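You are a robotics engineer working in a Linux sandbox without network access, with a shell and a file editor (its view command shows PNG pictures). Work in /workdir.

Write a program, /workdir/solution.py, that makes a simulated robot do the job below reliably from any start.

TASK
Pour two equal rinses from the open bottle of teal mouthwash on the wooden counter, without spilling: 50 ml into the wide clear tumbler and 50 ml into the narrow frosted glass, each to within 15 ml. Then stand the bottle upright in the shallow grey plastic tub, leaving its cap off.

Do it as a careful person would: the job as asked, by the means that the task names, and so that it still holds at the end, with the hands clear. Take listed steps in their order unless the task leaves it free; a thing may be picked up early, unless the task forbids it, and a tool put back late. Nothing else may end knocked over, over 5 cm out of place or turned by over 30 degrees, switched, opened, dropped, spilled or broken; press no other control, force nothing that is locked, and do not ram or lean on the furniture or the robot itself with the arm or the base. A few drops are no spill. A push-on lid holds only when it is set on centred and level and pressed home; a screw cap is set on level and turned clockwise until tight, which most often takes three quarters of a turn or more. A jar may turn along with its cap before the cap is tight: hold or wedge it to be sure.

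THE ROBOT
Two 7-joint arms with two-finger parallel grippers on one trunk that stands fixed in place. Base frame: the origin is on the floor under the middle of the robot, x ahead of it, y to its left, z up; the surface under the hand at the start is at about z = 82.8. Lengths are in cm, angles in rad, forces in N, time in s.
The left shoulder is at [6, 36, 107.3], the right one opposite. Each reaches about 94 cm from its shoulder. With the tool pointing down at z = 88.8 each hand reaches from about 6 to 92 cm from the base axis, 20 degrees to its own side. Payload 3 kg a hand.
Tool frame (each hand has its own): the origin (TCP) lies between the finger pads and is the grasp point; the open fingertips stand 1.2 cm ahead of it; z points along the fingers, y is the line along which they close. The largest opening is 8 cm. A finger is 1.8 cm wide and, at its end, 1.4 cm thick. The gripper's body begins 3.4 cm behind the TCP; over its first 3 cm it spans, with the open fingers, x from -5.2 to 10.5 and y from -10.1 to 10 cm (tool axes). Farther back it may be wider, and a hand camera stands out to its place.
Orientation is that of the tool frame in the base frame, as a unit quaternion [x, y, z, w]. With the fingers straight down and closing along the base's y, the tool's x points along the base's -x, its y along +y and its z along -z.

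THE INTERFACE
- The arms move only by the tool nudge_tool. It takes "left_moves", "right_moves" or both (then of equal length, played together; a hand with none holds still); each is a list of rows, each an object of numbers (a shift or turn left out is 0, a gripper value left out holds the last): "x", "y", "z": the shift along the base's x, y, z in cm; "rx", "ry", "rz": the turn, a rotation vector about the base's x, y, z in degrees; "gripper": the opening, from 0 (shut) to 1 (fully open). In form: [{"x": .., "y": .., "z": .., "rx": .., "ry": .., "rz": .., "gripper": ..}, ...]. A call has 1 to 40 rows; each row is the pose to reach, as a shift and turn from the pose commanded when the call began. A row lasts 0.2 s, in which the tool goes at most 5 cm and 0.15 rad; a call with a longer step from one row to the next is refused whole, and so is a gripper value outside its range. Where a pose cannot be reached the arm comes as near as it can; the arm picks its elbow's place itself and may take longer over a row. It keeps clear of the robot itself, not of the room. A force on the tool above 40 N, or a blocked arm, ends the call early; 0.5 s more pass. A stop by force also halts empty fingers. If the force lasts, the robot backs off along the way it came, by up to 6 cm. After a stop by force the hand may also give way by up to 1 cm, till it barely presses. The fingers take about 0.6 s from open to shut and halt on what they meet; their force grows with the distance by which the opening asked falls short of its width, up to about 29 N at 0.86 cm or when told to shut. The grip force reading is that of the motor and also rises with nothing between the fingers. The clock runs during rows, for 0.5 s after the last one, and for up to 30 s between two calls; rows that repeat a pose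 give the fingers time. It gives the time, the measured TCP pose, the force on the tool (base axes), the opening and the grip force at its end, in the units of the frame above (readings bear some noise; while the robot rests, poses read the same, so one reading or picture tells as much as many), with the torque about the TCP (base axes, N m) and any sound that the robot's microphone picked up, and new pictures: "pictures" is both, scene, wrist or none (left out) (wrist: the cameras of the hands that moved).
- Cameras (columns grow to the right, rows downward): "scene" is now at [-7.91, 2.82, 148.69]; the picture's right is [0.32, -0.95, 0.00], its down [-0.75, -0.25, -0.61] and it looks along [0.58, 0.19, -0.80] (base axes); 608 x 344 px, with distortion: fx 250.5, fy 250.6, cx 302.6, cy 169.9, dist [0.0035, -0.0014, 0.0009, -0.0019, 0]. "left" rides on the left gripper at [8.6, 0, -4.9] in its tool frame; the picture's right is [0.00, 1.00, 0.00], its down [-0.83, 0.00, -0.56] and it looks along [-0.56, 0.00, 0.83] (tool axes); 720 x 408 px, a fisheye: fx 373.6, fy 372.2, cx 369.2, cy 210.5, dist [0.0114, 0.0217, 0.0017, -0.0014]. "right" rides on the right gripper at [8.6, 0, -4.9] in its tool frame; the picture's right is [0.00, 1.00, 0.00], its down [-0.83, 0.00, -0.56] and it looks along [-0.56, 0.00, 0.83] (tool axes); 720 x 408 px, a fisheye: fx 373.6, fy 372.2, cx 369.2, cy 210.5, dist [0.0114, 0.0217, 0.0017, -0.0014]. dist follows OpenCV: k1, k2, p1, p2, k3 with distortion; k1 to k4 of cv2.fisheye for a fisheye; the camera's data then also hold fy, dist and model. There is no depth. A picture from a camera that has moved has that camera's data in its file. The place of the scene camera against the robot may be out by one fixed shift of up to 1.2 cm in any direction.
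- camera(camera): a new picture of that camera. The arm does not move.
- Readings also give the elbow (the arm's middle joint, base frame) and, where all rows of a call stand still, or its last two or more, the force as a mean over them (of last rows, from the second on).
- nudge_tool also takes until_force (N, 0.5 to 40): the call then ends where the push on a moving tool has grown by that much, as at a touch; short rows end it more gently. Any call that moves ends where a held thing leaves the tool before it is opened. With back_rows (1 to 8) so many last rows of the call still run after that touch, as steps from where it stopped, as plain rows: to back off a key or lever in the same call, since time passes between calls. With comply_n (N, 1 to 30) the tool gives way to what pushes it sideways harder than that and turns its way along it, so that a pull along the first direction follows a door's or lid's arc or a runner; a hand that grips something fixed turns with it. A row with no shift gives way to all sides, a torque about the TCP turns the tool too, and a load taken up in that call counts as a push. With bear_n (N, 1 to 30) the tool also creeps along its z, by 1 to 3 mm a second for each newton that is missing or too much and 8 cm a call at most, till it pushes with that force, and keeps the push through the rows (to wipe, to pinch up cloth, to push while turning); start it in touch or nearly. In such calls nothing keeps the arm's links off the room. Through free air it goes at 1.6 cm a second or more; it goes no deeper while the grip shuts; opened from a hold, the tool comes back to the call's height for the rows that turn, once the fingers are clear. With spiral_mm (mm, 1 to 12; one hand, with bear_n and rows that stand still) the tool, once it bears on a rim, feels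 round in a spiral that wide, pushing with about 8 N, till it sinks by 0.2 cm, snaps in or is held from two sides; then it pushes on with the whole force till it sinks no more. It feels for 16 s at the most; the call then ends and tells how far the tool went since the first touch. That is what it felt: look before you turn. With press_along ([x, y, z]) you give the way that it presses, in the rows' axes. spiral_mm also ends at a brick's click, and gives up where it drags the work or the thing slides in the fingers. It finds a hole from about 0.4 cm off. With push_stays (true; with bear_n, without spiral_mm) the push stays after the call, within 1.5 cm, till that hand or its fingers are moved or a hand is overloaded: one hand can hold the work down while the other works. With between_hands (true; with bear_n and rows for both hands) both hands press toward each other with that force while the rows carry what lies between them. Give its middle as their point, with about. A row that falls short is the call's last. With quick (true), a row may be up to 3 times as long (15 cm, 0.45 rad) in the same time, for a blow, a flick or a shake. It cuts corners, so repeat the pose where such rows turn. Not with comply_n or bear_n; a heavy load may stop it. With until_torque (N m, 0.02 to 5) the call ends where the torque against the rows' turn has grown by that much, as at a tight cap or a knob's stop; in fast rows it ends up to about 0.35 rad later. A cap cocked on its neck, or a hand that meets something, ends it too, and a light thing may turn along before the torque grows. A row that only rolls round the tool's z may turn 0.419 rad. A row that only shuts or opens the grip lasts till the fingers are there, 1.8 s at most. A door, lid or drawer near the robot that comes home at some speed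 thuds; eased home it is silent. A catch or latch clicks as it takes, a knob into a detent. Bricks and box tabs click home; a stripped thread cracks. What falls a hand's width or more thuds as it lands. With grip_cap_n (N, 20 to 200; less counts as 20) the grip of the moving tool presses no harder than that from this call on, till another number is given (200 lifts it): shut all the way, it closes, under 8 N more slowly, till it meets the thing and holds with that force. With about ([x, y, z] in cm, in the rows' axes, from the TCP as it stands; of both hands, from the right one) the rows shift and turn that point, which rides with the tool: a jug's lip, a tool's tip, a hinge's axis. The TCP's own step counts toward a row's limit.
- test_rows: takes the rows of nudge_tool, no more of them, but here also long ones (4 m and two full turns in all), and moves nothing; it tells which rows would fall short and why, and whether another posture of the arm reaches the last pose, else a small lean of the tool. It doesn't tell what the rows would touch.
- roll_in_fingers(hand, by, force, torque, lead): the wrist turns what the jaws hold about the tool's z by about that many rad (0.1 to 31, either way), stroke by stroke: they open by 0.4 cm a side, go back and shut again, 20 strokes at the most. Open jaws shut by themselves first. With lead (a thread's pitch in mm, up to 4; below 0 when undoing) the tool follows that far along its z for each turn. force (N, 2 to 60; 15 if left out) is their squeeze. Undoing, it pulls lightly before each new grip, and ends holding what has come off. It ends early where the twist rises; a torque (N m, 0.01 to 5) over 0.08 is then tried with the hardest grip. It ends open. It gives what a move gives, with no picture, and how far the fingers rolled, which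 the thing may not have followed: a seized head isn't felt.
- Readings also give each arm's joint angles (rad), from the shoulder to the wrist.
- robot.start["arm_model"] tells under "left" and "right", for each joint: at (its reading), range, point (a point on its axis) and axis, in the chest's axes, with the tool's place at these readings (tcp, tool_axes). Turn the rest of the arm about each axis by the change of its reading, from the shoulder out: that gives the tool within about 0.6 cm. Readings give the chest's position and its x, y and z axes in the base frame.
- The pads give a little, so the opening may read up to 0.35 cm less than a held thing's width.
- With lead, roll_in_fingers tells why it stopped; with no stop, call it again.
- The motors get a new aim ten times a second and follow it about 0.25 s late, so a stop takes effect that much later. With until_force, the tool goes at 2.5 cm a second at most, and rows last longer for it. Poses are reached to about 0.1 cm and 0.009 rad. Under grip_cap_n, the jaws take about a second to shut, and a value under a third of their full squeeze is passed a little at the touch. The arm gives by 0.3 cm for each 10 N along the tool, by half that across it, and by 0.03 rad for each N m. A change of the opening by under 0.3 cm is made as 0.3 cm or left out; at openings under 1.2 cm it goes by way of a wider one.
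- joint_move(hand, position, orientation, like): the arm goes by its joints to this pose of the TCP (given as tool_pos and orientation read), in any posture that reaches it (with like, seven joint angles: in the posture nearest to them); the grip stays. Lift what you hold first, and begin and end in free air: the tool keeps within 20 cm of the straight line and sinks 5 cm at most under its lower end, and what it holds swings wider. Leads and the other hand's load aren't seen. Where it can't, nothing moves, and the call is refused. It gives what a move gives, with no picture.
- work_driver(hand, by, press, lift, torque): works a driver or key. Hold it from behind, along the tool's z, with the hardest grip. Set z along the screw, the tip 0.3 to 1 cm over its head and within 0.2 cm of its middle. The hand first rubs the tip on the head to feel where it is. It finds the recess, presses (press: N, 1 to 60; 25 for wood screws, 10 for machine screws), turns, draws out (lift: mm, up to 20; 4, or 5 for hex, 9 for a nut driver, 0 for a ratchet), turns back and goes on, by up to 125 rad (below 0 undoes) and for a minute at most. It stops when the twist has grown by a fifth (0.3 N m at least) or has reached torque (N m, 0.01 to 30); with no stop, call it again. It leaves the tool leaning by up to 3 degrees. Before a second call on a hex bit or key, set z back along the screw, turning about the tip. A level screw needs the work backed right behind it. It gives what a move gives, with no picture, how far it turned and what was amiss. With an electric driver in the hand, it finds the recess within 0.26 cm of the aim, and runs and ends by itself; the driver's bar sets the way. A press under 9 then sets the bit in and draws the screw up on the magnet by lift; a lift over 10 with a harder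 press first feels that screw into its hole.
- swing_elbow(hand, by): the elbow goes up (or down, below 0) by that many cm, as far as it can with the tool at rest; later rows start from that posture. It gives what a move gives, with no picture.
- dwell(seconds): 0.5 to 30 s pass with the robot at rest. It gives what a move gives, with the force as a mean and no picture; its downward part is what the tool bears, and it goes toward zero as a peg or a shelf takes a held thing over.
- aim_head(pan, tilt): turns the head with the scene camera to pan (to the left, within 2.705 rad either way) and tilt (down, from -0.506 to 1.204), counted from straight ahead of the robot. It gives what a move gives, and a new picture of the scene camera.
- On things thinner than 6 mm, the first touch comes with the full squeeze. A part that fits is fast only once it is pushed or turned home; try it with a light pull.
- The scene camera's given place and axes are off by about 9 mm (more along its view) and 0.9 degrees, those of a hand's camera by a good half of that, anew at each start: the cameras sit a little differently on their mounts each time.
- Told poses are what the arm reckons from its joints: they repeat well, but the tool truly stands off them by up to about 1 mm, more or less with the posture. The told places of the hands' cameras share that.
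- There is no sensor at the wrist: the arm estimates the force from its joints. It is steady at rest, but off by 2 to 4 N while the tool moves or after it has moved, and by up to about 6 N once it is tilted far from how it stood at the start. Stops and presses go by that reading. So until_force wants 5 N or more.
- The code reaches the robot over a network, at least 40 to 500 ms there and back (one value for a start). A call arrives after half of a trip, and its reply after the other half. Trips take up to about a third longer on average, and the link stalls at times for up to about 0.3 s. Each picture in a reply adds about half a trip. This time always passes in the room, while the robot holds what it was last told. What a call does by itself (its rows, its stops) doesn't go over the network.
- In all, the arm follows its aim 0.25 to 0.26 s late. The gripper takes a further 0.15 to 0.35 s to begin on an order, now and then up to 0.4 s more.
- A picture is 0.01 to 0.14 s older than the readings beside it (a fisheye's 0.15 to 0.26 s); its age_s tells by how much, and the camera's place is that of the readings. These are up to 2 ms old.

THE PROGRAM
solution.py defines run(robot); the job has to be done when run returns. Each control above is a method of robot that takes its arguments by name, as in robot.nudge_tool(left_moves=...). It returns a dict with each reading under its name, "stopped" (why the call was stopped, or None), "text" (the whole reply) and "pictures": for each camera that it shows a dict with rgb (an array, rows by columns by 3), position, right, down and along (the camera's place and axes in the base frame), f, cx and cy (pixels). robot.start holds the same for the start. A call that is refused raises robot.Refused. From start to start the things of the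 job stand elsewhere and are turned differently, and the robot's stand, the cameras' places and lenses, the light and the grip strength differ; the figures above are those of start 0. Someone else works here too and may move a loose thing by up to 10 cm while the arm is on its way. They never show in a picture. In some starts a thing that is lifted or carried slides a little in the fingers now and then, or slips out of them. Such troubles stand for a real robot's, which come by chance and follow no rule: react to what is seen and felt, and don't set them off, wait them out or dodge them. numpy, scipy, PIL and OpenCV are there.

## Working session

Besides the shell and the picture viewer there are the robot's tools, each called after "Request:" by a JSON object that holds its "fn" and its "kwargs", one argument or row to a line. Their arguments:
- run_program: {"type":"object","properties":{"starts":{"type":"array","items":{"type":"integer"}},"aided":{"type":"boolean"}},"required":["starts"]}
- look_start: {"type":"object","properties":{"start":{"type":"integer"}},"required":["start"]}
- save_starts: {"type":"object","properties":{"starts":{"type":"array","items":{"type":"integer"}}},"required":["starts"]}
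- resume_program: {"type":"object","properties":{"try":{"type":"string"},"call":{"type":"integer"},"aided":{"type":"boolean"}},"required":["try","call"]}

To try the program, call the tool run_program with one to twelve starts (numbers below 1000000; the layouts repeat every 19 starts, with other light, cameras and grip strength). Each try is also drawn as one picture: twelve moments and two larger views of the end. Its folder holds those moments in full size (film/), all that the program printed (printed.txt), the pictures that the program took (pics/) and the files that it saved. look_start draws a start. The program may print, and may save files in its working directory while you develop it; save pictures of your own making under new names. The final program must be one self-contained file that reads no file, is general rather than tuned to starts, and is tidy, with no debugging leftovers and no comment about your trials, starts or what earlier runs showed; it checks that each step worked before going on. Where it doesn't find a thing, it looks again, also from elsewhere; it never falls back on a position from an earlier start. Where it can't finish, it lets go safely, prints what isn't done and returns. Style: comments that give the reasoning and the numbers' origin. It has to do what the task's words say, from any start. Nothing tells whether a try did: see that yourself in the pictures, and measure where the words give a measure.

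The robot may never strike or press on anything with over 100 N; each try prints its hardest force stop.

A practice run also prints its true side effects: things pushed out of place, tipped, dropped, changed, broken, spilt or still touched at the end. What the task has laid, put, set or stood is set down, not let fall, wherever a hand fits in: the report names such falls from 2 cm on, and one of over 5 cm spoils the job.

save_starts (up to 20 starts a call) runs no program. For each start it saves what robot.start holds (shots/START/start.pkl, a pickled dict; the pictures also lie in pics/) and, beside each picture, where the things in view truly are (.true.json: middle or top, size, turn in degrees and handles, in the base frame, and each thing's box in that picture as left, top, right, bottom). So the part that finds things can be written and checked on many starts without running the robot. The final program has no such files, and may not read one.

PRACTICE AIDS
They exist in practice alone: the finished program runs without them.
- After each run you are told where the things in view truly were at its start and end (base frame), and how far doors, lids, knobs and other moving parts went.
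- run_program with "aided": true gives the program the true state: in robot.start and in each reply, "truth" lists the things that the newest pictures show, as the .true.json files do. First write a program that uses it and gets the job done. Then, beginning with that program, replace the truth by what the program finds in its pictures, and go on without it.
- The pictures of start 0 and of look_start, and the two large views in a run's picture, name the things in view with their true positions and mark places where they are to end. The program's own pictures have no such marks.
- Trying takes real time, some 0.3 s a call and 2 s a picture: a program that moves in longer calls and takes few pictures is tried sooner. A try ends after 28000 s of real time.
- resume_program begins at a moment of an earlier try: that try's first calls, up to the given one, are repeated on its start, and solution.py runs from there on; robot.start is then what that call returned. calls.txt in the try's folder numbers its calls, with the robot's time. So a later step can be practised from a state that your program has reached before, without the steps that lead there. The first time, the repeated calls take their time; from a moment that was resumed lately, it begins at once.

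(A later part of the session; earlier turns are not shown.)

Request:
{"fn": "run_program", "kwargs": {
  "starts": [3805,3806,3807,3808,3809,3810,3811,3812,3813,3814,3815,3816]
}}

```text
start 3805: the program ran to its end; ended at 153 s after 91 calls; force stops 0; side effects: none; picture: runs/019_start3805/film.png
truly, at the start (base frame, cm): mouthwash bottle middle [64.7, -32.6, 90.1], turned 13.0 degrees; rinsing cup middle [56.8, 1.0, 87.4], turned 118.0 degrees; toothbrush glass middle [55.2, -9.2, 88.1], turned 25.0 degrees; drip tub middle [59.4, -18.0, 84.2], turned 89.0 degrees
truly, at the end (base frame, cm): mouthwash bottle middle [59.4, -17.7, 90.5], turned 0.0 degrees; rinsing cup middle [56.8, 1.0, 87.4], turned 118.0 degrees; toothbrush glass middle [55.2, -9.2, 88.1], turned 25.0 degrees; drip tub middle [59.4, -18.0, 84.2], turned 89.0 degrees
truly, parts that move: soap dispenser pump slides from 0 (shut) to 14 (open) mm: -0 at the start, -0 to -0 on the way, -0 at the end; ultraviolet box start button slides from 0 (shut) to 3 (open) mm: -0 at the start, -0 to -0 on the way, -0 at the end; ultraviolet box lid turns from 0 (shut) to 100 (open) degrees: -0 at the start, -0 to -0 on the way, -0 at the end; top vanity drawer slides from 0 (shut) to 350 (open) mm: 0 at the start, 0 to 0 on the way, 0 at the end; basin tap lever turns from 0 (shut) to 26 (open) degrees: -0 at the start, -0 to -0 on the way, -0 at the end
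The tumbler holds 48 ml.
The glass holds 44 ml.

start 3806: the program ran to its end; ended at 251 s after 169 calls; force stops 0; side effects: none; picture: runs/019_start3806/film.png
truly, at the start (base frame, cm): mouthwash bottle middle [58.4, -18.9, 90.1], turned -65.0 degrees; rinsing cup middle [71.2, 7.6, 87.4], turned 84.0 degrees; toothbrush glass middle [76.5, -8.5, 88.1], turned 98.0 degrees; drip tub middle [75.7, -23.1, 84.2], turned 29.0 degrees
truly, at the end (base frame, cm): mouthwash bottle middle [75.5, -22.6, 90.5], turned 114.0 degrees; rinsing cup middle [71.2, 7.6, 87.4], turned 84.0 degrees; toothbrush glass middle [76.5, -8.5, 88.1], turned 98.0 degrees; drip tub middle [75.7, -23.1, 84.2], turned 29.0 degrees
truly, parts that move: soap dispenser pump slides from 0 (shut) to 14 (open) mm: -0 at the start, -0 to -0 on the way, -0 at the end; ultraviolet box start button slides from 0 (shut) to 3 (open) mm: -0 at the start, -0 to -0 on the way, -0 at the end; ultraviolet box lid turns from 0 (shut) to 100 (open) degrees: -0 at the start, -0 to -0 on the way, -0 at the end; top vanity drawer slides from 0 (shut) to 350 (open) mm: 0 at the start, 0 to 0 on the way, 0 at the end; middle vanity drawer slides from 0 (shut) to 350 (open) mm: 0 at the start, 0 to 0 on the way, 0 at the end; battery charger power switch turns from 0 (shut) to 12 (open) degrees: -0 at the start, -0 to -0 on the way, -0 at the end
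The tumbler holds 42 ml.
The tumbler holds 50 ml.
Setback: the bottle is not in the fingers any more.
The glass holds 46 ml.

start 3807: the program ran to its end; ended at 236 s after 129 calls; force stops 0; side effects: none; picture: runs/019_start3807/film.png
truly, at the start (base frame, cm): mouthwash bottle middle [51.6, 7.2, 90.1], turned -173.0 degrees; rinsing cup middle [50.6, 20.2, 87.4], turned -90.0 degrees; toothbrush glass middle [65.3, 10.6, 88.1], turned 163.0 degrees; drip tub middle [63.7, -18.4, 84.2], turned 21.0 degrees; soap dispenser pump middle [88.8, 27.0, 98.8], slid to -0.0 (shut 0.0, open 1.4); ultraviolet box start button middle [76.3, 39.0, 86.1], slid to -0.0 (shut 0.0, open 0.3); cleaning sponge middle [80.0, 24.0, 84.3]; ultraviolet box lid middle [83.4, 47.0, 88.5], turned to -0.0 degrees (shut 0.0, open 100.0)
truly, at the end (base frame, cm): mouthwash bottle middle [63.6, -18.3, 90.5], turned 131.0 degrees; rinsing cup middle [50.6, 20.2, 87.4], turned -90.0 degrees; toothbrush glass middle [65.3, 10.6, 88.1], turned 163.0 degrees; drip tub middle [63.7, -18.4, 84.2], turned 21.0 degrees
truly, parts that move: soap dispenser pump slides from 0 (shut) to 14 (open) mm: -0 at the start, -0 to -0 on the way, -0 at the end; ultraviolet box start button slides from 0 (shut) to 3 (open) mm: -0 at the start, -0 to -0 on the way, -0 at the end; ultraviolet box lid turns from 0 (shut) to 100 (open) degrees: -0 at the start, -0 to -0 on the way, -0 at the end; top vanity drawer slides from 0 (shut) to 350 (open) mm: 0 at the start, 0 to 0 on the way, 0 at the end; middle vanity drawer slides from 0 (shut) to 350 (open) mm: 0 at the start, 0 to 0 on the way, 0 at the end
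The tumbler holds 49 ml.
The glass holds 49 ml.
Setback: the tub is not where it was.

start 3808: the program ran to its end; ended at 145 s after 92 calls; force stops 0; side effects: none; picture: runs/019_start3808/film.png
truly, at the start (base frame, cm): mouthwash bottle middle [77.3, -32.3, 90.1], turned -66.0 degrees; rinsing cup middle [57.0, -9.0, 87.4], turned 145.0 degrees; toothbrush glass middle [53.3, 17.6, 88.1], turned 179.0 degrees; drip tub middle [60.6, -27.1, 84.2], turned -98.0 degrees; soap dispenser pump middle [88.8, 17.0, 98.8], slid to -0.0 (shut 0.0, open 1.4)
truly, at the end (base frame, cm): mouthwash bottle middle [57.9, -26.8, 90.5], turned 173.0 degrees; rinsing cup middle [57.0, -9.0, 87.4], turned 145.0 degrees; toothbrush glass middle [53.3, 17.6, 88.1], turned 179.0 degrees; drip tub middle [60.6, -27.1, 84.2], turned -98.0 degrees
truly, parts that move: soap dispenser pump slides from 0 (shut) to 14 (open) mm: -0 at the start, -0 to -0 on the way, -0 at the end; ultraviolet box start button slides from 0 (shut) to 3 (open) mm: -0 at the start, -0 to -0 on the way, -0 at the end; ultraviolet box lid turns from 0 (shut) to 100 (open) degrees: -0 at the start, -0 to -0 on the way, -0 at the end; top vanity drawer slides from 0 (shut) to 350 (open) mm: 0 at the start, 0 to 0 on the way, 0 at the end; basin tap lever turns from 0 (shut) to 26 (open) degrees: -0 at the start, -0 to -0 on the way, -0 at the end; battery tester test button slides from 0 (shut) to 3 (open) mm: -0 at the start, -0 to -0 on the way, -0 at the end; top right bench drawer slides from 0 (shut) to 380 (open) mm: 0 at the start, 0 to 0 on the way, 0 at the end
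The tumbler holds 48 ml.
The glass holds 47 ml.

start 3809: the program ran to its end; ended at 214 s after 116 calls; force stops 0; side effects: none; picture: runs/019_start3809/film.png
truly, at the start (base frame, cm): mouthwash bottle middle [76.9, -24.9, 90.1], turned -99.0 degrees; rinsing cup middle [71.4, 2.8, 87.4], turned 65.0 degrees; toothbrush glass middle [71.3, 23.4, 88.1], turned -108.0 degrees; drip tub middle [62.5, -21.0, 84.2], turned -82.0 degrees; soap dispenser pump middle [88.8, 22.0, 98.8], slid to -0.0 (shut 0.0, open 1.4); cleaning sponge middle [80.0, 19.0, 84.3]; ultraviolet box start button middle [76.3, 34.0, 86.1], slid to -0.0 (shut 0.0, open 0.3)
truly, at the end (base frame, cm): mouthwash bottle middle [62.6, -21.0, 90.5], turned -173.0 degrees; rinsing cup middle [71.4, 2.8, 87.4], turned 65.0 degrees; toothbrush glass middle [71.3, 23.4, 88.1], turned -108.0 degrees; drip tub middle [62.5, -21.0, 84.2], turned -82.0 degrees
truly, parts that move: soap dispenser pump slides from 0 (shut) to 14 (open) mm: -0 at the start, -0 to -0 on the way, -0 at the end; ultraviolet box start button slides from 0 (shut) to 3 (open) mm: -0 at the start, -0 to -0 on the way, -0 at the end; ultraviolet box lid turns from 0 (shut) to 100 (open) degrees: -0 at the start, -0 to -0 on the way, -0 at the end; basin tap lever turns from 0 (shut) to 26 (open) degrees: -0 at the start, -0 to -0 on the way, -0 at the end; top vanity drawer slides from 0 (shut) to 350 (open) mm: 0 at the start, 0 to 0 on the way, 0 at the end; battery charger power switch turns from 0 (shut) to 12 (open) degrees: -0 at the start, -0 to -0 on the way, -0 at the end; battery tester test button slides from 0 (shut) to 3 (open) mm: -0 at the start, -0 to -0 on the way, -0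 at the end
The tumbler holds 48 ml.
The glass holds 50 ml.

start 3810: the program did not end by itself; ended at 62 s after 28 calls; force stops 0; side effects: mouthwash is still touched; picture: runs/019_start3810/film.png
truly, at the start (base frame, cm): mouthwash bottle middle [57.7, -6.4, 90.1], turned 153.0 degrees; rinsing cup middle [63.9, 14.0, 87.4], turned 128.0 degrees; toothbrush glass middle [75.5, 12.0, 88.1], turned 115.0 degrees; drip tub middle [76.3, -16.0, 84.2], turned 160.0 degrees
truly, at the end (base frame, cm): mouthwash bottle middle [57.6, -6.6, 103.2], turned 153.0 degrees; rinsing cup middle [63.9, 14.0, 87.4], turned 128.0 degrees; toothbrush glass middle [75.5, 12.0, 88.1], turned 115.0 degrees; drip tub middle [76.3, -16.0, 84.2], turned 160.0 degrees; top vanity drawer middle [73.6, 3.0, 68.2], slid to 0.0 (shut 0.0, open 35.0)
truly, parts that move: soap dispenser pump slides from 0 (shut) to 14 (open) mm: -0 at the start, -0 to -0 on the way, -0 at the end; ultraviolet box start button slides from 0 (shut) to 3 (open) mm: -0 at the start, -0 to -0 on the way, -0 at the end; top vanity drawer slides from 0 (shut) to 350 (open) mm: 0 at the start, 0 to 0 on the way, 0 at the end

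start 3811: the program ran to its end; ended at 309 s after 166 calls; force stops 0; side effects: none; picture: runs/019_start3811/film.png
truly, at the start (base frame, cm): mouthwash bottle middle [51.3, 3.4, 90.1], turned 153.0 degrees; rinsing cup middle [64.1, 18.2, 87.4], turned 64.0 degrees; toothbrush glass middle [46.5, 13.0, 88.1], turned -58.0 degrees; drip tub middle [67.9, -3.0, 84.2], turned -165.0 degrees; soap dispenser pump middle [83.8, 17.0, 98.8], slid to -0.0 (shut 0.0, open 1.4); ultraviolet box start button middle [71.3, 29.0, 86.1], slid to -0.0 (shut 0.0, open 0.3); ultraviolet box lid middle [78.4, 37.0, 88.5], turned to -0.0 degrees (shut 0.0, open 100.0); ultraviolet box middle [76.6, 37.0, 85.3], turned -90.0 degrees; cleaning sponge middle [75.0, 14.0, 84.3]; soap dispenser middle [85.0, 17.0, 89.5], turned -90.0 degrees
truly, at the end (base frame, cm): mouthwash bottle middle [67.9, -2.8, 90.5], turned -75.0 degrees; rinsing cup middle [64.1, 18.2, 87.4], turned 64.0 degrees; toothbrush glass middle [46.5, 13.0, 88.1], turned -58.0 degrees; drip tub middle [67.9, -3.0, 84.2], turned -165.0 degrees
truly, parts that move: soap dispenser pump slides from 0 (shut) to 14 (open) mm: -0 at the start, -0 to -0 on the way, -0 at the end; ultraviolet box start button slides from 0 (shut) to 3 (open) mm: -0 at the start, -0 to -0 on the way, -0 at the end; ultraviolet box lid turns from 0 (shut) to 100 (open) degrees: -0 at the start, -0 to -0 on the way, -0 at the end; top vanity drawer slides from 0 (shut) to 350 (open) mm: 0 at the start, 0 to 0 on the way, 0 at the end; battery tester test button slides from 0 (shut) to 3 (open) mm: -0 at the start, -0 to -0 on the way, -0 at the end; top right bench drawer slides from 0 (shut) to 380 (open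) mm: 0 at the start, 0 to 0 on the way, 0 at the end; battery charger power switch turns from 0 (shut) to 12 (open) degrees: -0 at the start, -0 to -0 on the way, -0 at the end; middle vanity drawer slides from 0 (shut) to 350 (open) mm: 0 at the start, 0 to 0 on the way, 0 at the end
The tumbler holds 46 ml.
The glass holds 38 ml.
The glass holds 19 ml.
The glass holds 38 ml.
Setback: the glass does not fill up to a rinse.
The glass holds 54 ml.

start 3812: the program ran to its end; ended at 187 s after 116 calls; force stops 0; side effects: none; picture: runs/019_start3812/film.png
truly, at the start (base frame, cm): mouthwash bottle middle [55.8, -8.9, 90.1], turned 79.0 degrees; rinsing cup middle [57.9, 5.9, 87.4], turned -75.0 degrees; toothbrush glass middle [63.0, 16.8, 88.1], turned -100.0 degrees; drip tub middle [78.5, -10.7, 84.2], turned -47.0 degrees; soap dispenser pump middle [93.8, 22.0, 98.8], slid to -0.0 (shut 0.0, open 1.4)
truly, at the end (base frame, cm): mouthwash bottle middle [78.3, -10.5, 90.5], turned -127.0 degrees; rinsing cup middle [57.9, 5.9, 87.4], turned -75.0 degrees; toothbrush glass middle [63.0, 16.8, 88.1], turned -100.0 degrees; drip tub middle [78.5, -10.7, 84.2], turned -47.0 degrees
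truly, parts that move: soap dispenser pump slides from 0 (shut) to 14 (open) mm: -0 at the start, -0 to -0 on the way, -0 at the end; ultraviolet box start button slides from 0 (shut) to 3 (open) mm: -0 at the start, -0 to -0 on the way, -0 at the end; top vanity drawer slides from 0 (shut) to 350 (open) mm: 0 at the start, 0 to 0 on the way, 0 at the end; ultraviolet box lid turns from 0 (shut) to 100 (open) degrees: -0 at the start, -0 to -0 on the way, -0 at the end
The tumbler holds 44 ml.
The glass holds 50 ml.

start 3813: the program ran to its end; ended at 155 s after 93 calls; force stops 0; side effects: none; picture: runs/019_start3813/film.png
truly, at the start (base frame, cm): mouthwash bottle middle [51.2, -16.7, 90.1], turned -1.0 degrees; rinsing cup middle [59.0, 12.2, 87.4], turned 89.0 degrees; toothbrush glass middle [59.8, 3.2, 88.1], turned 5.0 degrees; drip tub middle [72.6, -14.9, 84.2], turned -133.0 degrees; soap dispenser pump middle [83.8, 27.0, 98.8], slid to -0.0 (shut 0.0, open 1.4); cleaning sponge middle [75.0, 24.0, 84.3]; soap dispenser middle [85.0, 27.0, 89.5], turned -90.0 degrees; ultraviolet box start button middle [71.3, 39.0, 86.1], slid to -0.0 (shut 0.0, open 0.3); basin plug middle [85.0, 17.0, 84.1], turned -90.0 degrees; soap bar middle [87.0, 5.0, 84.1], turned -70.0 degrees; hair clay jar middle [100.2, -5.2, 124.5], turned -98.0 degrees; hair clay jar lid middle [100.2, -5.2, 127.2], turned -98.0 degrees
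truly, at the end (base frame, cm): mouthwash bottle middle [72.4, -14.8, 90.5], turned 138.0 degrees; rinsing cup middle [59.0, 12.2, 87.4], turned 89.0 degrees; toothbrush glass middle [59.8, 3.2, 88.1], turned 5.0 degrees; drip tub middle [72.6, -14.9, 84.2], turned -133.0 degrees
truly, parts that move: soap dispenser pump slides from 0 (shut) to 14 (open) mm: -0 at the start, -0 to -0 on the way, -0 at the end; ultraviolet box start button slides from 0 (shut) to 3 (open) mm: -0 at the start, -0 to -0 on the way, -0 at the end; top vanity drawer slides from 0 (shut) to 350 (open) mm: 0 at the start, 0 to 0 on the way, 0 at the end; ultraviolet box lid turns from 0 (shut) to 100 (open) degrees: -0 at the start, -0 to -0 on the way, -0 at the end; battery tester test button slides from 0 (shut) to 3 (open) mm: -0 at the start, -0 to -0 on the way, -0 at the end
The tumbler holds 49 ml.
The glass holds 46 ml.

start 3814: the program ran to its end; ended at 153 s after 100 calls; force stops 0; side effects: none; picture: runs/019_start3814/film.png
truly, at the start (base frame, cm): mouthwash bottle middle [53.4, -18.7, 90.1], turned 98.0 degrees; rinsing cup middle [52.6, 16.2, 87.4], turned -122.0 degrees; toothbrush glass middle [79.2, -2.2, 88.1], turned 139.0 degrees; drip tub middle [80.0, -24.6, 84.2], turned -112.0 degrees; soap dispenser pump middle [88.8, 22.0, 98.8], slid to -0.0 (shut 0.0, open 1.4)
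truly, at the end (base frame, cm): mouthwash bottle middle [80.2, -24.3, 90.5], turned 151.0 degrees; rinsing cup middle [52.6, 16.2, 87.4], turned -122.0 degrees; toothbrush glass middle [79.2, -2.2, 88.1], turned 139.0 degrees; drip tub middle [80.0, -24.6, 84.2], turned -112.0 degrees
truly, parts that move: soap dispenser pump slides from 0 (shut) to 14 (open) mm: -0 at the start, -0 to -0 on the way, -0 at the end; ultraviolet box start button slides from 0 (shut) to 3 (open) mm: -0 at the start, -0 to -0 on the way, -0 at the end; ultraviolet box lid turns from 0 (shut) to 100 (open) degrees: -0 at the start, -0 to -0 on the way, -0 at the end; top vanity drawer slides from 0 (shut) to 350 (open) mm: 0 at the start, 0 to 0 on the way, 0 at the end; top right bench drawer slides from 0 (shut) to 380 (open) mm: 0 at the start, 0 to 0 on the way, 0 at the end; battery charger power switch turns from 0 (shut) to 12 (open) degrees: -0 at the start, -0 to -0 on the way, -0 at the end; basin tap lever turns from 0 (shut) to 26 (open) degrees: -0 at the start, -0 to -0 on the way, -0 at the end
The tumbler holds 41 ml.
The tumbler holds 47 ml.
The glass holds 47 ml.

start 3815: the program ran to its end; ended at 167 s after 94 calls; force stops 0; side effects: none; picture: runs/019_start3815/film.png
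truly, at the start (base frame, cm): mouthwash bottle middle [53.6, -29.4, 90.1], turned -179.0 degrees; rinsing cup middle [51.2, 4.0, 87.4], turned -50.0 degrees; toothbrush glass middle [61.1, 17.7, 88.1], turned -129.0 degrees; drip tub middle [75.0, -0.1, 84.2], turned 71.0 degrees; ultraviolet box start button middle [76.3, 29.0, 86.1], slid to -0.0 (shut 0.0, open 0.3); soap dispenser pump middle [88.8, 17.0, 98.8], slid to -0.0 (shut 0.0, open 1.4); ultraviolet box lid middle [83.4, 37.0, 88.5], turned to -0.0 degrees (shut 0.0, open 100.0); ultraviolet box middle [81.6, 37.0, 85.3], turned -90.0 degrees; cleaning sponge middle [80.0, 14.0, 84.3]; soap dispenser middle [90.0, 17.0, 89.5], turned -90.0 degrees
truly, at the end (base frame, cm): mouthwash bottle middle [75.4, -0.2, 90.5], turned -21.0 degrees; rinsing cup middle [51.2, 4.0, 87.4], turned -50.0 degrees; toothbrush glass middle [61.1, 17.7, 88.1], turned -129.0 degrees; drip tub middle [75.0, -0.1, 84.2], turned 71.0 degrees
truly, parts that move: ultraviolet box start button slides from 0 (shut) to 3 (open) mm: -0 at the start, -0 to -0 on the way, -0 at the end; soap dispenser pump slides from 0 (shut) to 14 (open) mm: -0 at the start, -0 to -0 on the way, -0 at the end; ultraviolet box lid turns from 0 (shut) to 100 (open) degrees: -0 at the start, -0 to -0 on the way, -0 at the end; top vanity drawer slides from 0 (shut) to 350 (open) mm: 0 at the start, 0 to 0 on the way, 0 at the end; battery tester test button slides from 0 (shut) to 3 (open) mm: -0 at the start, -0 to -0 on the way, -0 at the end; top right bench drawer slides from 0 (shut) to 380 (open) mm: 0 at the start, 0 to 0 on the way, 0 at the end; middle vanity drawer slides from 0 (shut) to 350 (open) mm: 0 at the start, 0 to 0 on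 the way, 0 at the end
The tumbler holds 48 ml.
The glass holds 45 ml.

start 3816: the program ran to its end; ended at 388 s after 211 calls; force stops 0; side effects: mouthwash tipped; spilled 51 ml or g; mouthwash was dropped, not set down; something was spilt; picture: runs/019_start3816/film.png
truly, at the start (base frame, cm): mouthwash bottle middle [58.6, -23.3, 90.1], turned -125.0 degrees; rinsing cup middle [51.7, 16.6, 87.4], turned 83.0 degrees; toothbrush glass middle [62.9, 8.0, 88.1], turned 157.0 degrees; drip tub middle [75.3, -0.2, 84.2], turned 12.0 degrees; soap dispenser pump middle [83.8, 27.0, 98.8], slid to -0.0 (shut 0.0, open 1.4); cleaning sponge middle [75.0, 24.0, 84.3]; roll-on deodorant middle [98.0, -25.9, 125.5], turned -98.0 degrees; ultraviolet box start button middle [71.3, 39.0, 86.1], slid to -0.0 (shut 0.0, open 0.3); cotton bud pot middle [100.0, -20.5, 124.9], turned -85.0 degrees; soap dispenser middle [85.0, 27.0, 89.5], turned -90.0 degrees; cotton bud pot lid middle [100.0, -20.5, 128.4], turned -85.0 degrees; hair wax jar middle [100.0, -12.1, 124.4], turned -98.0 degrees; hair wax jar lid middle [100.0, -12.1, 127.0], turned -98.0 degrees
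truly, at the end (base frame, cm): mouthwash bottle middle [56.0, -11.0, 84.9], turned 164.0 degrees; rinsing cup middle [51.7, 16.6, 87.4], turned 83.0 degrees; toothbrush glass middle [62.9, 8.0, 88.1], turned 157.0 degrees; drip tub middle [75.3, -0.2, 84.2], turned 12.0 degrees
truly, parts that move: soap dispenser pump slides from 0 (shut) to 14 (open) mm: -0 at the start, -0 to -0 on the way, -0 at the end; ultraviolet box start button slides from 0 (shut) to 3 (open) mm: -0 at the start, -0 to -0 on the way, -0 at the end; basin tap lever turns from 0 (shut) to 26 (open) degrees: -0 at the start, -0 to -0 on the way, -0 at the end; top vanity drawer slides from 0 (shut) to 350 (open) mm: 0 at the start, 0 to 0 on the way, 0 at the end; ultraviolet box lid turns from 0 (shut) to 100 (open) degrees: -0 at the start, -0 to -0 on the way, -0 at the end; battery tester test button slides from 0 (shut) to 3 (open) mm: -0 at the start, -0 to -0 on the way, -0 at the end; top right bench drawer slides from 0 (shut) to 380 (open) mm: 0 at the start, 0 to 0 on the way, 0 at the end; middle vanity drawer slides from 0 (shut) to 350 (open) mm: 0 at the start, 0 to 0 on the way, 0 at the end
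Setback: the bottle is not in the fingers any more.
The tumbler holds 43 ml.
The tumbler holds 50 ml.
Setback: the bottle is not in the fingers any more.
Setback: the bottle is not in the fingers any more.
Setback: the bottle is not where it was.
Setback: the left arm fell short.
Setback: the left arm fell short.
Setback: the left arm fell short.
Setback: the left arm fell short.
Setback: the left arm fell short.
Setback: the left arm fell short.
Setback: the left arm fell short.
Setback: the left arm fell short.
Setback: the left arm fell short.
Setback: the left arm fell short.
Setback: the left arm fell short.
Setback: the left arm fell short.
Stopped: there were too many setbacks.
Not done: the rinse in the glass.
Not done: the bottle is not in the tub.
```

```bash
cd /workdir/runs; cat 019_start3810/printed.txt; tail -8 019_start3810/calls.txt; ls -la --time-style=full-iso 019_start3810 019_start3810/pics | tail -40; free -m; nproc; dmesg 2>/dev/null | tail -5; cat /sys/fs/cgroup/memory.max /sys/fs/cgroup/memory.events /sys/fs/cgroup/memory.peak 2>/dev/null
```

```text
21 50.8 s test_rows
22 56.6 s nudge_tool
23 56.6 s camera
24 58.5 s nudge_tool
25 59.7 s nudge_tool
26 59.8 s camera
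27 61.7 s nudge_tool
28 61.8 s camera
drwxr-xr-x 106 agent agent    4096 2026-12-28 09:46:51.536102112 +0000 ..
-rw-r--r--   1 agent agent     529 1970-01-01 00:00:00.000000000 +0000 calls.txt
drwxr-xr-x   2 agent agent    4096 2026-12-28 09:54:43.664122026 +0000 film
-rw-r--r--   1 agent agent 1392290 1970-01-01 00:00:00.000000000 +0000 film.png
drwxr-xr-x   2 agent agent    4096 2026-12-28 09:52:58.918082089 +0000 pics
-rw-r--r--   1 agent agent       0 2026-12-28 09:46:35.664418265 +0000 printed.txt
-rw-r--r--   1 agent agent   77184 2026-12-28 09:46:35.106732656 +0000 solution.py

019_start3810/pics:
total 5452
drwxr-xr-x 2 agent agent   4096 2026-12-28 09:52:58.918082089 +0000 .
drwxr-xr-x 4 agent agent   4096 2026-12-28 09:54:43.684122027 +0000 ..
-rw-r--r-- 1 agent agent    270 1970-01-01 00:00:00.000000000 +0000 000_left.json
-rw-r--r-- 1 agent agent 373693 1970-01-01 00:00:00.000000000 +0000 000_left.png
-rw-r--r-- 1 agent agent    271 1970-01-01 00:00:00.000000000 +0000 000_right.json
-rw-r--r-- 1 agent agent 417382 1970-01-01 00:00:00.000000000 +0000 000_right.png
-rw-r--r-- 1 agent agent    273 1970-01-01 00:00:00.000000000 +0000 000_scene.json
-rw-r--r-- 1 agent agent 351285 1970-01-01 00:00:00.000000000 +0000 000_scene.png
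-rw-r--r-- 1 agent agent    271 1970-01-01 00:00:00.000000000 +0000 004_right.json
-rw-r--r-- 1 agent agent 407476 1970-01-01 00:00:00.000000000 +0000 004_right.png
-rw-r--r-- 1 agent agent    274 1970-01-01 00:00:00.000000000 +0000 006_right.json
-rw-r--r-- 1 agent agent 422748 1970-01-01 00:00:00.000000000 +0000 006_right.png
-rw-r--r-- 1 agent agent    269 1970-01-01 00:00:00.000000000 +0000 008_right.json
-rw-r--r-- 1 agent agent 412374 1970-01-01 00:00:00.000000000 +0000 008_right.png
-rw-r--r-- 1 agent agent    273 1970-01-01 00:00:00.000000000 +0000 011_right.json
-rw-r--r-- 1 agent agent 419980 1970-01-01 00:00:00.000000000 +0000 011_right.png
-rw-r--r-- 1 agent agent    272 1970-01-01 00:00:00.000000000 +0000 015_left.json
-rw-r--r-- 1 agent agent 357672 1970-01-01 00:00:00.000000000 +0000 015_left.png
-rw-r--r-- 1 agent agent    271 1970-01-01 00:00:00.000000000 +0000 017_left.json
-rw-r--r-- 1 agent agent 379826 1970-01-01 00:00:00.000000000 +0000 017_left.png
-rw-r--r-- 1 agent agent    268 1970-01-01 00:00:00.000000000 +0000 019_left.json
-rw-r--r-- 1 agent agent 365006 1970-01-01 00:00:00.000000000 +0000 019_left.png
-rw-r--r-- 1 agent agent    271 1970-01-01 00:00:00.000000000 +0000 022_left.json
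-rw-r--r-- 1 agent agent 365779 1970-01-01 00:00:00.000000000 +0000 022_left.png
-rw-r--r-- 1 agent agent    276 1970-01-01 00:00:00.000000000 +0000 029_right.json
-rw-r--r-- 1 agent agent 404798 1970-01-01 00:00:00.000000000 +0000 029_right.png
-rw-r--r-- 1 agent agent    276 1970-01-01 00:00:00.000000000 +0000 032_right.json
-rw-r--r-- 1 agent agent 399410 1970-01-01 00:00:00.000000000 +0000 032_right.png
-rw-r--r-- 1 agent agent    274 1970-01-01 00:00:00.000000000 +0000 035_right.json
-rw-r--r-- 1 agent agent 410240 1970-01-01 00:00:00.000000000 +0000 035_right.png
               total        used        free      shared  buff/cache   available
Mem:            3984         305        3733          13         138        3678
Swap:              0           0           0
2
```

View /workdir/runs/019_start3816/film.png

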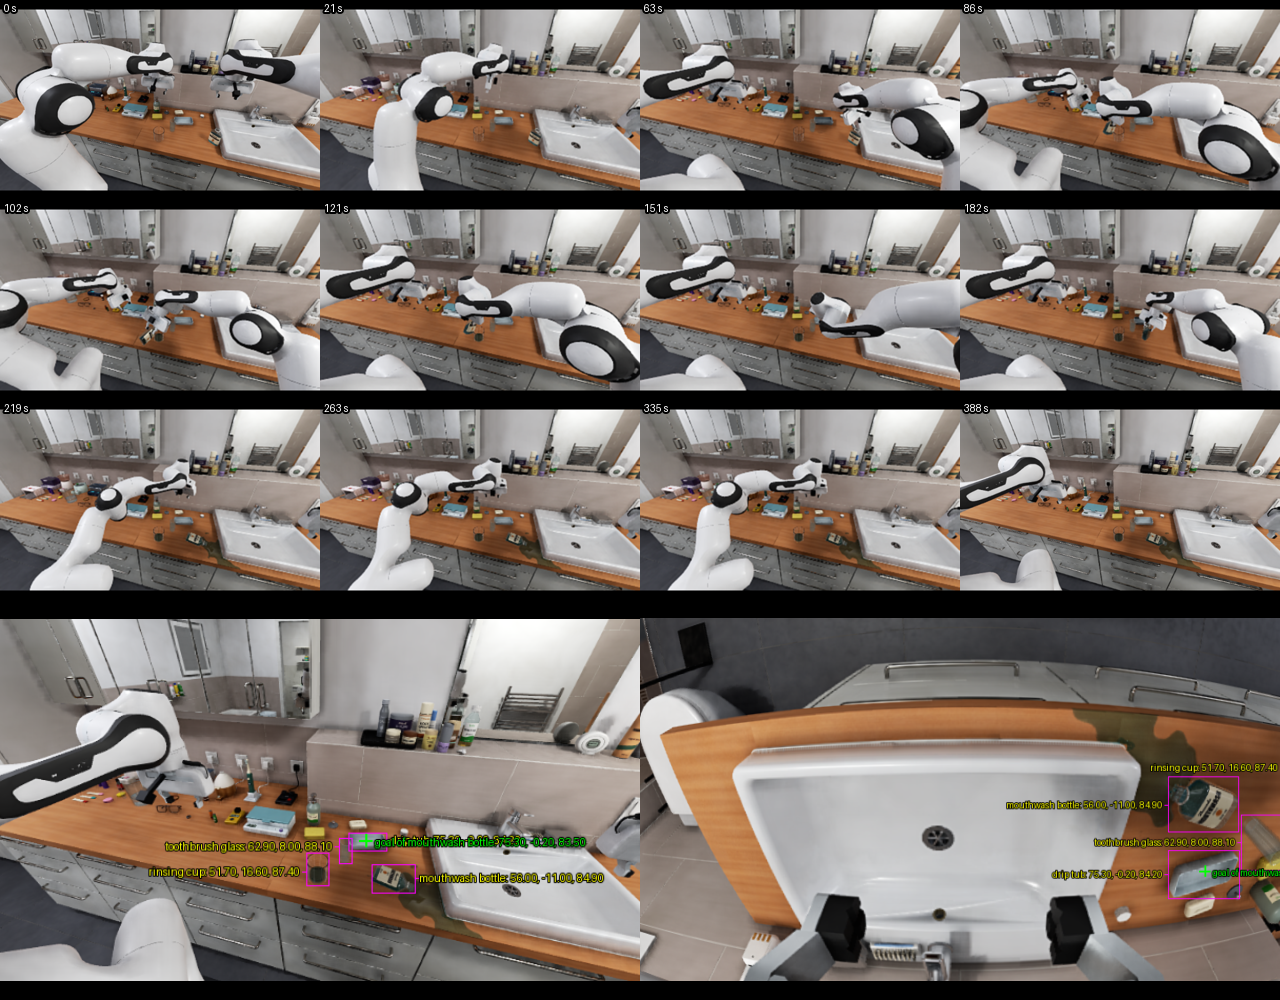

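```bash
cd /workdir/dev; cat parts/20_see.py; sed -n 1,92p parts/25_find.py
```

```text
# ---------------------------------------------------------------------------- pictures

class View:
    """A hand camera's picture.  mount, shared by all views of that camera, corrects its told
    pose by a shift (cm) and a turn (degrees) in the camera's own axes."""

    def __init__(self, picture, mount):
        self.rgb = picture['rgb'].astype(np.float32)
        # On this scale a change by the same share counts the same, in light or in shade.
        self.tones = np.log(self.rgb + 20)
        # By what share green exceeds red: about 0.15 on mouthwash, 0 on grey, -0.2 on wood.
        self.tealness = (self.rgb[..., 1] - self.rgb[..., 0]) / (self.rgb[..., 1] + self.rgb[..., 0] + 20)
        self.blurred = {}
        self.mount = mount
        self.told = pose(picture['position'], np.column_stack([picture[k] for k in ('right', 'down', 'along')]))
        self.focal = np.array([picture['f'], picture['fy']])
        self.middle = np.array([picture['cx'], picture['cy']])
        self.series = np.r_[np.array(picture['dist'])[::-1], 1.0]

    def pose(self):
        return self.told @ pose(self.mount[:3], turn(self.mount[3:]))

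    def project(self, points):
        camera = self.pose()
        p = (points - place_of(camera)) @ axes_of(camera)
        radius = np.hypot(p[..., 0], p[..., 1]) + 1e-9
        angle = np.arctan2(radius, p[..., 2])
        stretch = angle * np.polyval(self.series, np.minimum(angle, 1.5) ** 2) / radius
        return p[..., :2] * stretch[..., None] * self.focal + self.middle

    def shows(self, pixels, border=2):
        size = np.array(self.rgb.shape[1::-1])
        return ((pixels > border) & (pixels < size - 1 - border)).all(-1)

    def covered(self, row_sums, points):
        """The sum of an image inside the outline of the convex body with these corners, to a
        fraction of a pixel.  row_sums is the image summed up along its rows (Green's theorem)."""
        hull = cv2.convexHull(self.project(points).astype(np.float32))[:, 0]
        steps = np.roll(hull, -1, 0) - hull
        parts = (np.arange(24) + 0.5) / 24
        path = hull[:, None] + steps[:, None] * parts[:, None] - [0.5, 0]
        sums = ndimage.map_coordinates(row_sums, [path[..., 1], path[..., 0]], order=1, mode='nearest')
        return float(sums.mean(1) @ steps[:, 1])

    def steps(self, curves, blur):
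        """How the tones change across each piece of these curves (n, k, 3), from right to left."""
        pixels = self.project(curves)
        middles = (pixels[:, 1:] + pixels[:, :-1]) / 2
        aside = 1.5 * blur * unit(np.diff(pixels, axis=1))[..., ::-1] * [1, -1]
        image = cv2.GaussianBlur(self.tones, (0, 0), blur) if blur not in self.blurred else self.blurred[blur]
        self.blurred[blur] = image
        return (sample(image, middles + aside) - sample(image, middles - aside)) * self.shows(middles)[..., None]

    def wood(self):
        """Where the picture shows the counter: the hue of most of its orange pixels, in light or
        in shade.  Tiles and basin, even where the wood colours them, are bluer by over 0.08."""
        r, g, b = np.moveaxis(cv2.GaussianBlur(self.rgb, (0, 0), 1.0), -1, 0) + 1
        green, blue = g / r, b / r
        orange = (r > 60) & (green < 0.8) & (blue < 0.6)
        if orange.sum() < 1000:
            return np.zeros_like(orange)
        return (r > 22) & (np.abs(green - np.median(green[orange])) < 0.08) & (blue < np.median(blue[orange]) + 0.08)


def sample(image, pixels):
    """The image at these pixels (rows, columns, 2)."""
    p = pixels.astype(np.float32)
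    return cv2.remap(image, p[..., 0], p[..., 1], cv2.INTER_LINEAR, borderMode=cv2.BORDER_REPLICATE)


class Sheet:
    """A level grid of points with the given spacing: rows run along x, columns along y."""

    def __init__(self, low, high, step):
        self.low, self.step = np.array(low[:2], float), step
        x, y = (np.arange(a, b + step / 2, step) for a, b in zip(low[:2], high[:2]))
        self.xy = np.stack(np.meshgrid(x, y, indexing='ij'), -1)

    def at(self, z):
        return np.dstack([self.xy, np.full(self.xy.shape[:2], z)])

    def within(self, distance, of):
        return norm(self.xy - of[:2]) <= distance

    def peak(self, score):
        """The place and value of the highest score, refined by a parabola."""
        i = np.array(np.unravel_index(np.argmax(score), score.shape))
        value, offset = score[tuple(i)], np.zeros(2)
        for axis, d in enumerate(np.eye(2, dtype=int)):
            if 0 < i[axis] < score.shape[axis] - 1:
                before, after = score[tuple(i - d)], score[tuple(i + d)]
                offset[axis] = (before - after) / (2 * (before - 2 * value + after) - 1e-9)
        return self.low + (i + offset) * self.step, float(value)


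def edge_field(view, points, step):
    """For each point of a grid, (cos, sin) of twice the direction of the edge seen there: of
    length 1 at a clear edge, 0 where there is none.  Doubling the angle makes light and dark
    rims, lines and steps all count alike, as glass shows them on changing backgrounds.
    An edge is clear if the tone changes by more than about 12 % per cm."""
    pixels = view.project(points)
    image = cv2.GaussianBlur(sample(view.tones, pixels), (0, 0), min(0.09 / step, 1.0))
    a, b = (cv2.Sobel(image, cv2.CV_32F, dx, 1 - dx, scale=1 / 8) for dx in (0, 1))
    aa, bb, ab = dot(a, a), dot(b, b), dot(a, b)
    weight = view.shows(pixels) / (aa + bb + (0.12 * step) ** 2)
    return (np.dstack([aa - bb, 2 * ab]) * weight[..., None]).astype(np.float32)


def rim_field(view, sheet, name):
    return edge_field(view, sheet.at(TOP + RIMS[name][0]), sheet.step)


def rim_score(field, sheet, name, yaw=0.0):
    """For each place, how well the edges follow the thing's rim standing there: up to 1."""
    points, normals = rim_outline(name, yaw)
    reach = int(np.abs(points).max() / sheet.step) + 2
    cells = points[:, :2] / sheet.step + reach
    doubled = heading(2 * azimuth_of(normals))[:, :2] / len(points)
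    kernel = np.zeros((2 * reach + 1, 2 * reach + 1, 2), np.float32)
    for neighbour in itertools.product((0, 1), repeat=2):
        cell = np.floor(cells).astype(int) + neighbour
        np.add.at(kernel, tuple(cell.T), doubled * np.prod(1 - np.abs(cells - cell), 1)[:, None])
    return sum(cv2.filter2D(field[..., k], -1, kernel[..., k], borderType=cv2.BORDER_CONSTANT) for k in (0, 1))


def sight(view, name, thing, within):
    """The best match for a thing's rim within that distance of its place: (place, score)."""
    room = within + SOLIDS[name][0] + 2
    sheet = Sheet(thing.place - room, thing.place + room, 0.1)
    score = rim_score(rim_field(view, sheet, name), sheet, name, thing.yaw)
    rough, best = sheet.peak(score * sheet.within(within, thing.place))
    # A blurred rim scores well over a patch of 0.5 cm; the rim stands in the middle of that.
    smooth = ndimage.gaussian_filter(score, 3) * sheet.within(0.6, rough)
    return np.r_[sheet.peak(smooth)[0], TOP], best


# ---------------------------------------------------------------------------- finding things

# The flask's outline as a camera over its mouth sees it, from the back round by the front.
SHOULDER = superellipse(3.68, 2.05, 3.45, 96)[0][np.arange(-48, 49)] + 9.6 * UP


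def search(views, name, sheet, allowed, slack, yaws):
    """The allowed place at which the views, each off by up to slack, agree best on the thing's
    rim: (thing, score).  A rim scores 0.6 to 0.9 where it stands and under 0.5 elsewhere."""
    fields = [rim_field(view, sheet, name) for view in views]
    found = []
    for yaw in yaws if name == 'tub' else (0.0,):
        scores = [ndimage.maximum_filter(rim_score(field, sheet, name, yaw), 1 + 2 * round(slack / sheet.step))
                  for field in fields]
        # Fingers and other things hide a rim in some views, so only the four best ones count.
        votes = np.sort(np.maximum(scores, 0), 0)[-4:].mean(0) * allowed
        place, rank = sheet.peak(ndimage.gaussian_filter(votes, 0.6 * slack / sheet.step))
        found.append((rank, Thing(np.r_[place, TOP], yaw), float(votes[sheet.within(0.5, place)].max())))
    return max(found, key=lambda f: f[0])[1:]


def search_counter(views, slack):
    """The best match for each thing on the whole counter, none standing in another, and its score."""
    sheet = Sheet(*COUNTER, 0.25)
    # The shoulder of the soap dispenser passes for the narrow glass's rim, but its foot is
    # green, where the empty glasses let the wood shine through.
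    feet = np.median([sample(view.tealness, view.project(sheet.at(TOP + 1))) for view in views], 0)
    things, scores = {}, {}
    for name in SOLIDS:
        allowed = ndimage.gaussian_filter(feet, 2) < 0.03 if name in HOLLOWS else np.ones(feet.shape, bool)
        for other, thing in things.items():
            allowed &= gap_to(other, thing, sheet.at(TOP)) > 1.0
        things[name], scores[name] = search(views, name, sheet, allowed, slack, np.arange(0.0, 180.0, 7.5))
    return things, scores


def search_near(views, name, thing, within):
    """The best match for a thing within that distance of where it was, and its score."""
    for reach, slack, swing in ((within, 0.4, np.arange(-90.0, 90.0, 5.0)), (0.8, 0.1, np.arange(-4.0, 4.1))):
        room = reach + SOLIDS[name][0] + 2
        sheet = Sheet(thing.place - room, thing.place + room, max(slack / 2, 0.1))
        yaws = thing.yaw + (swing if within > 2 else swing[np.abs(swing) <= 5])
        found, score = search(views, name, sheet, sheet.within(reach, thing.place), slack, yaws)
        thing = found if name == 'tub' else thing._replace(place=found.place)
    return thing, score


def calibrate(views, things, mounts):
    """Correct the mounts, and the things' places, until all views agree on the rims' middles."""
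    for within in (2.0, 0.8):
        marks = []
        for (k, name), view in itertools.product(enumerate(things), views):
            place, score = sight(view, name, things[name], within)
            if score > 0.5:
                marks.append((k, RIMS[name][0], view, view.project(place + RIMS[name][0] * UP), score))

        def misfit(x):
            for hand, mount in zip(SIDE, x[:12].reshape(2, 6)):
                mounts[hand][:] = mount
            xy = x[12:].reshape(-1, 2)
            # A clear rim is found to 0.6 pixels.  The mounts are off by about 0.5 cm and degrees.
            errors = [(view.project(np.r_[xy[k], TOP + height]) - pixel) * score / 0.5
                      for k, height, view, pixel, score in marks]
            return np.concatenate(errors + [x[:12] / 0.5])

        first = np.concatenate([mounts[hand] for hand in SIDE] + [t.place[:2] for t in things.values()])
        x = optimize.least_squares(misfit, first, loss='soft_l1', f_scale=1.5).x
        misfit(x)
        for name, xy in zip(things, x[12:].reshape(-1, 2)):
            things[name] = things[name]._replace(place=np.r_[xy, TOP])
        things['tub'] = search_near(views, 'tub', things['tub'], 0.8)[0]


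def read_bottle(views, place):
    """The yaw of the standing bottle's wide side and the level in it.  The surface of the
    mouthwash looks dark teal from everywhere, but for where the white collar hides it; the
    walls under it may show the label or mirror the wood, so they count only where they are teal."""
    evidence = []
    for view in views:
        in_sight = sight(view, 'bottle', Thing(place, 0.0), 1.0)[1] > 0.4
        if in_sight and view.shows(view.project(flask_ring(8.0) + place)).all():
            teal = np.clip((view.tealness - 0.03) / 0.04, -1, 1)
            teal = np.where(view.rgb[..., 1] < 115, teal, np.where(view.wood(), -1, -0.3))
            weight = norm(place_of(view.pose()) - place)
            evidence.append((view, weight, np.maximum(teal, 0).cumsum(1), np.minimum(teal, 0).cumsum(1)))

    def misfit(x):
        yaw, level, shift = x[0], np.clip(x[1], 1, 10), np.r_[np.clip(x[2:], -0.5, 0.5), 0]
        floor = apply(about(2, yaw), flask_ring(1.0, inset=FLASK_WALL)) - UP + place + shift
        surface = floor + level * UP
```

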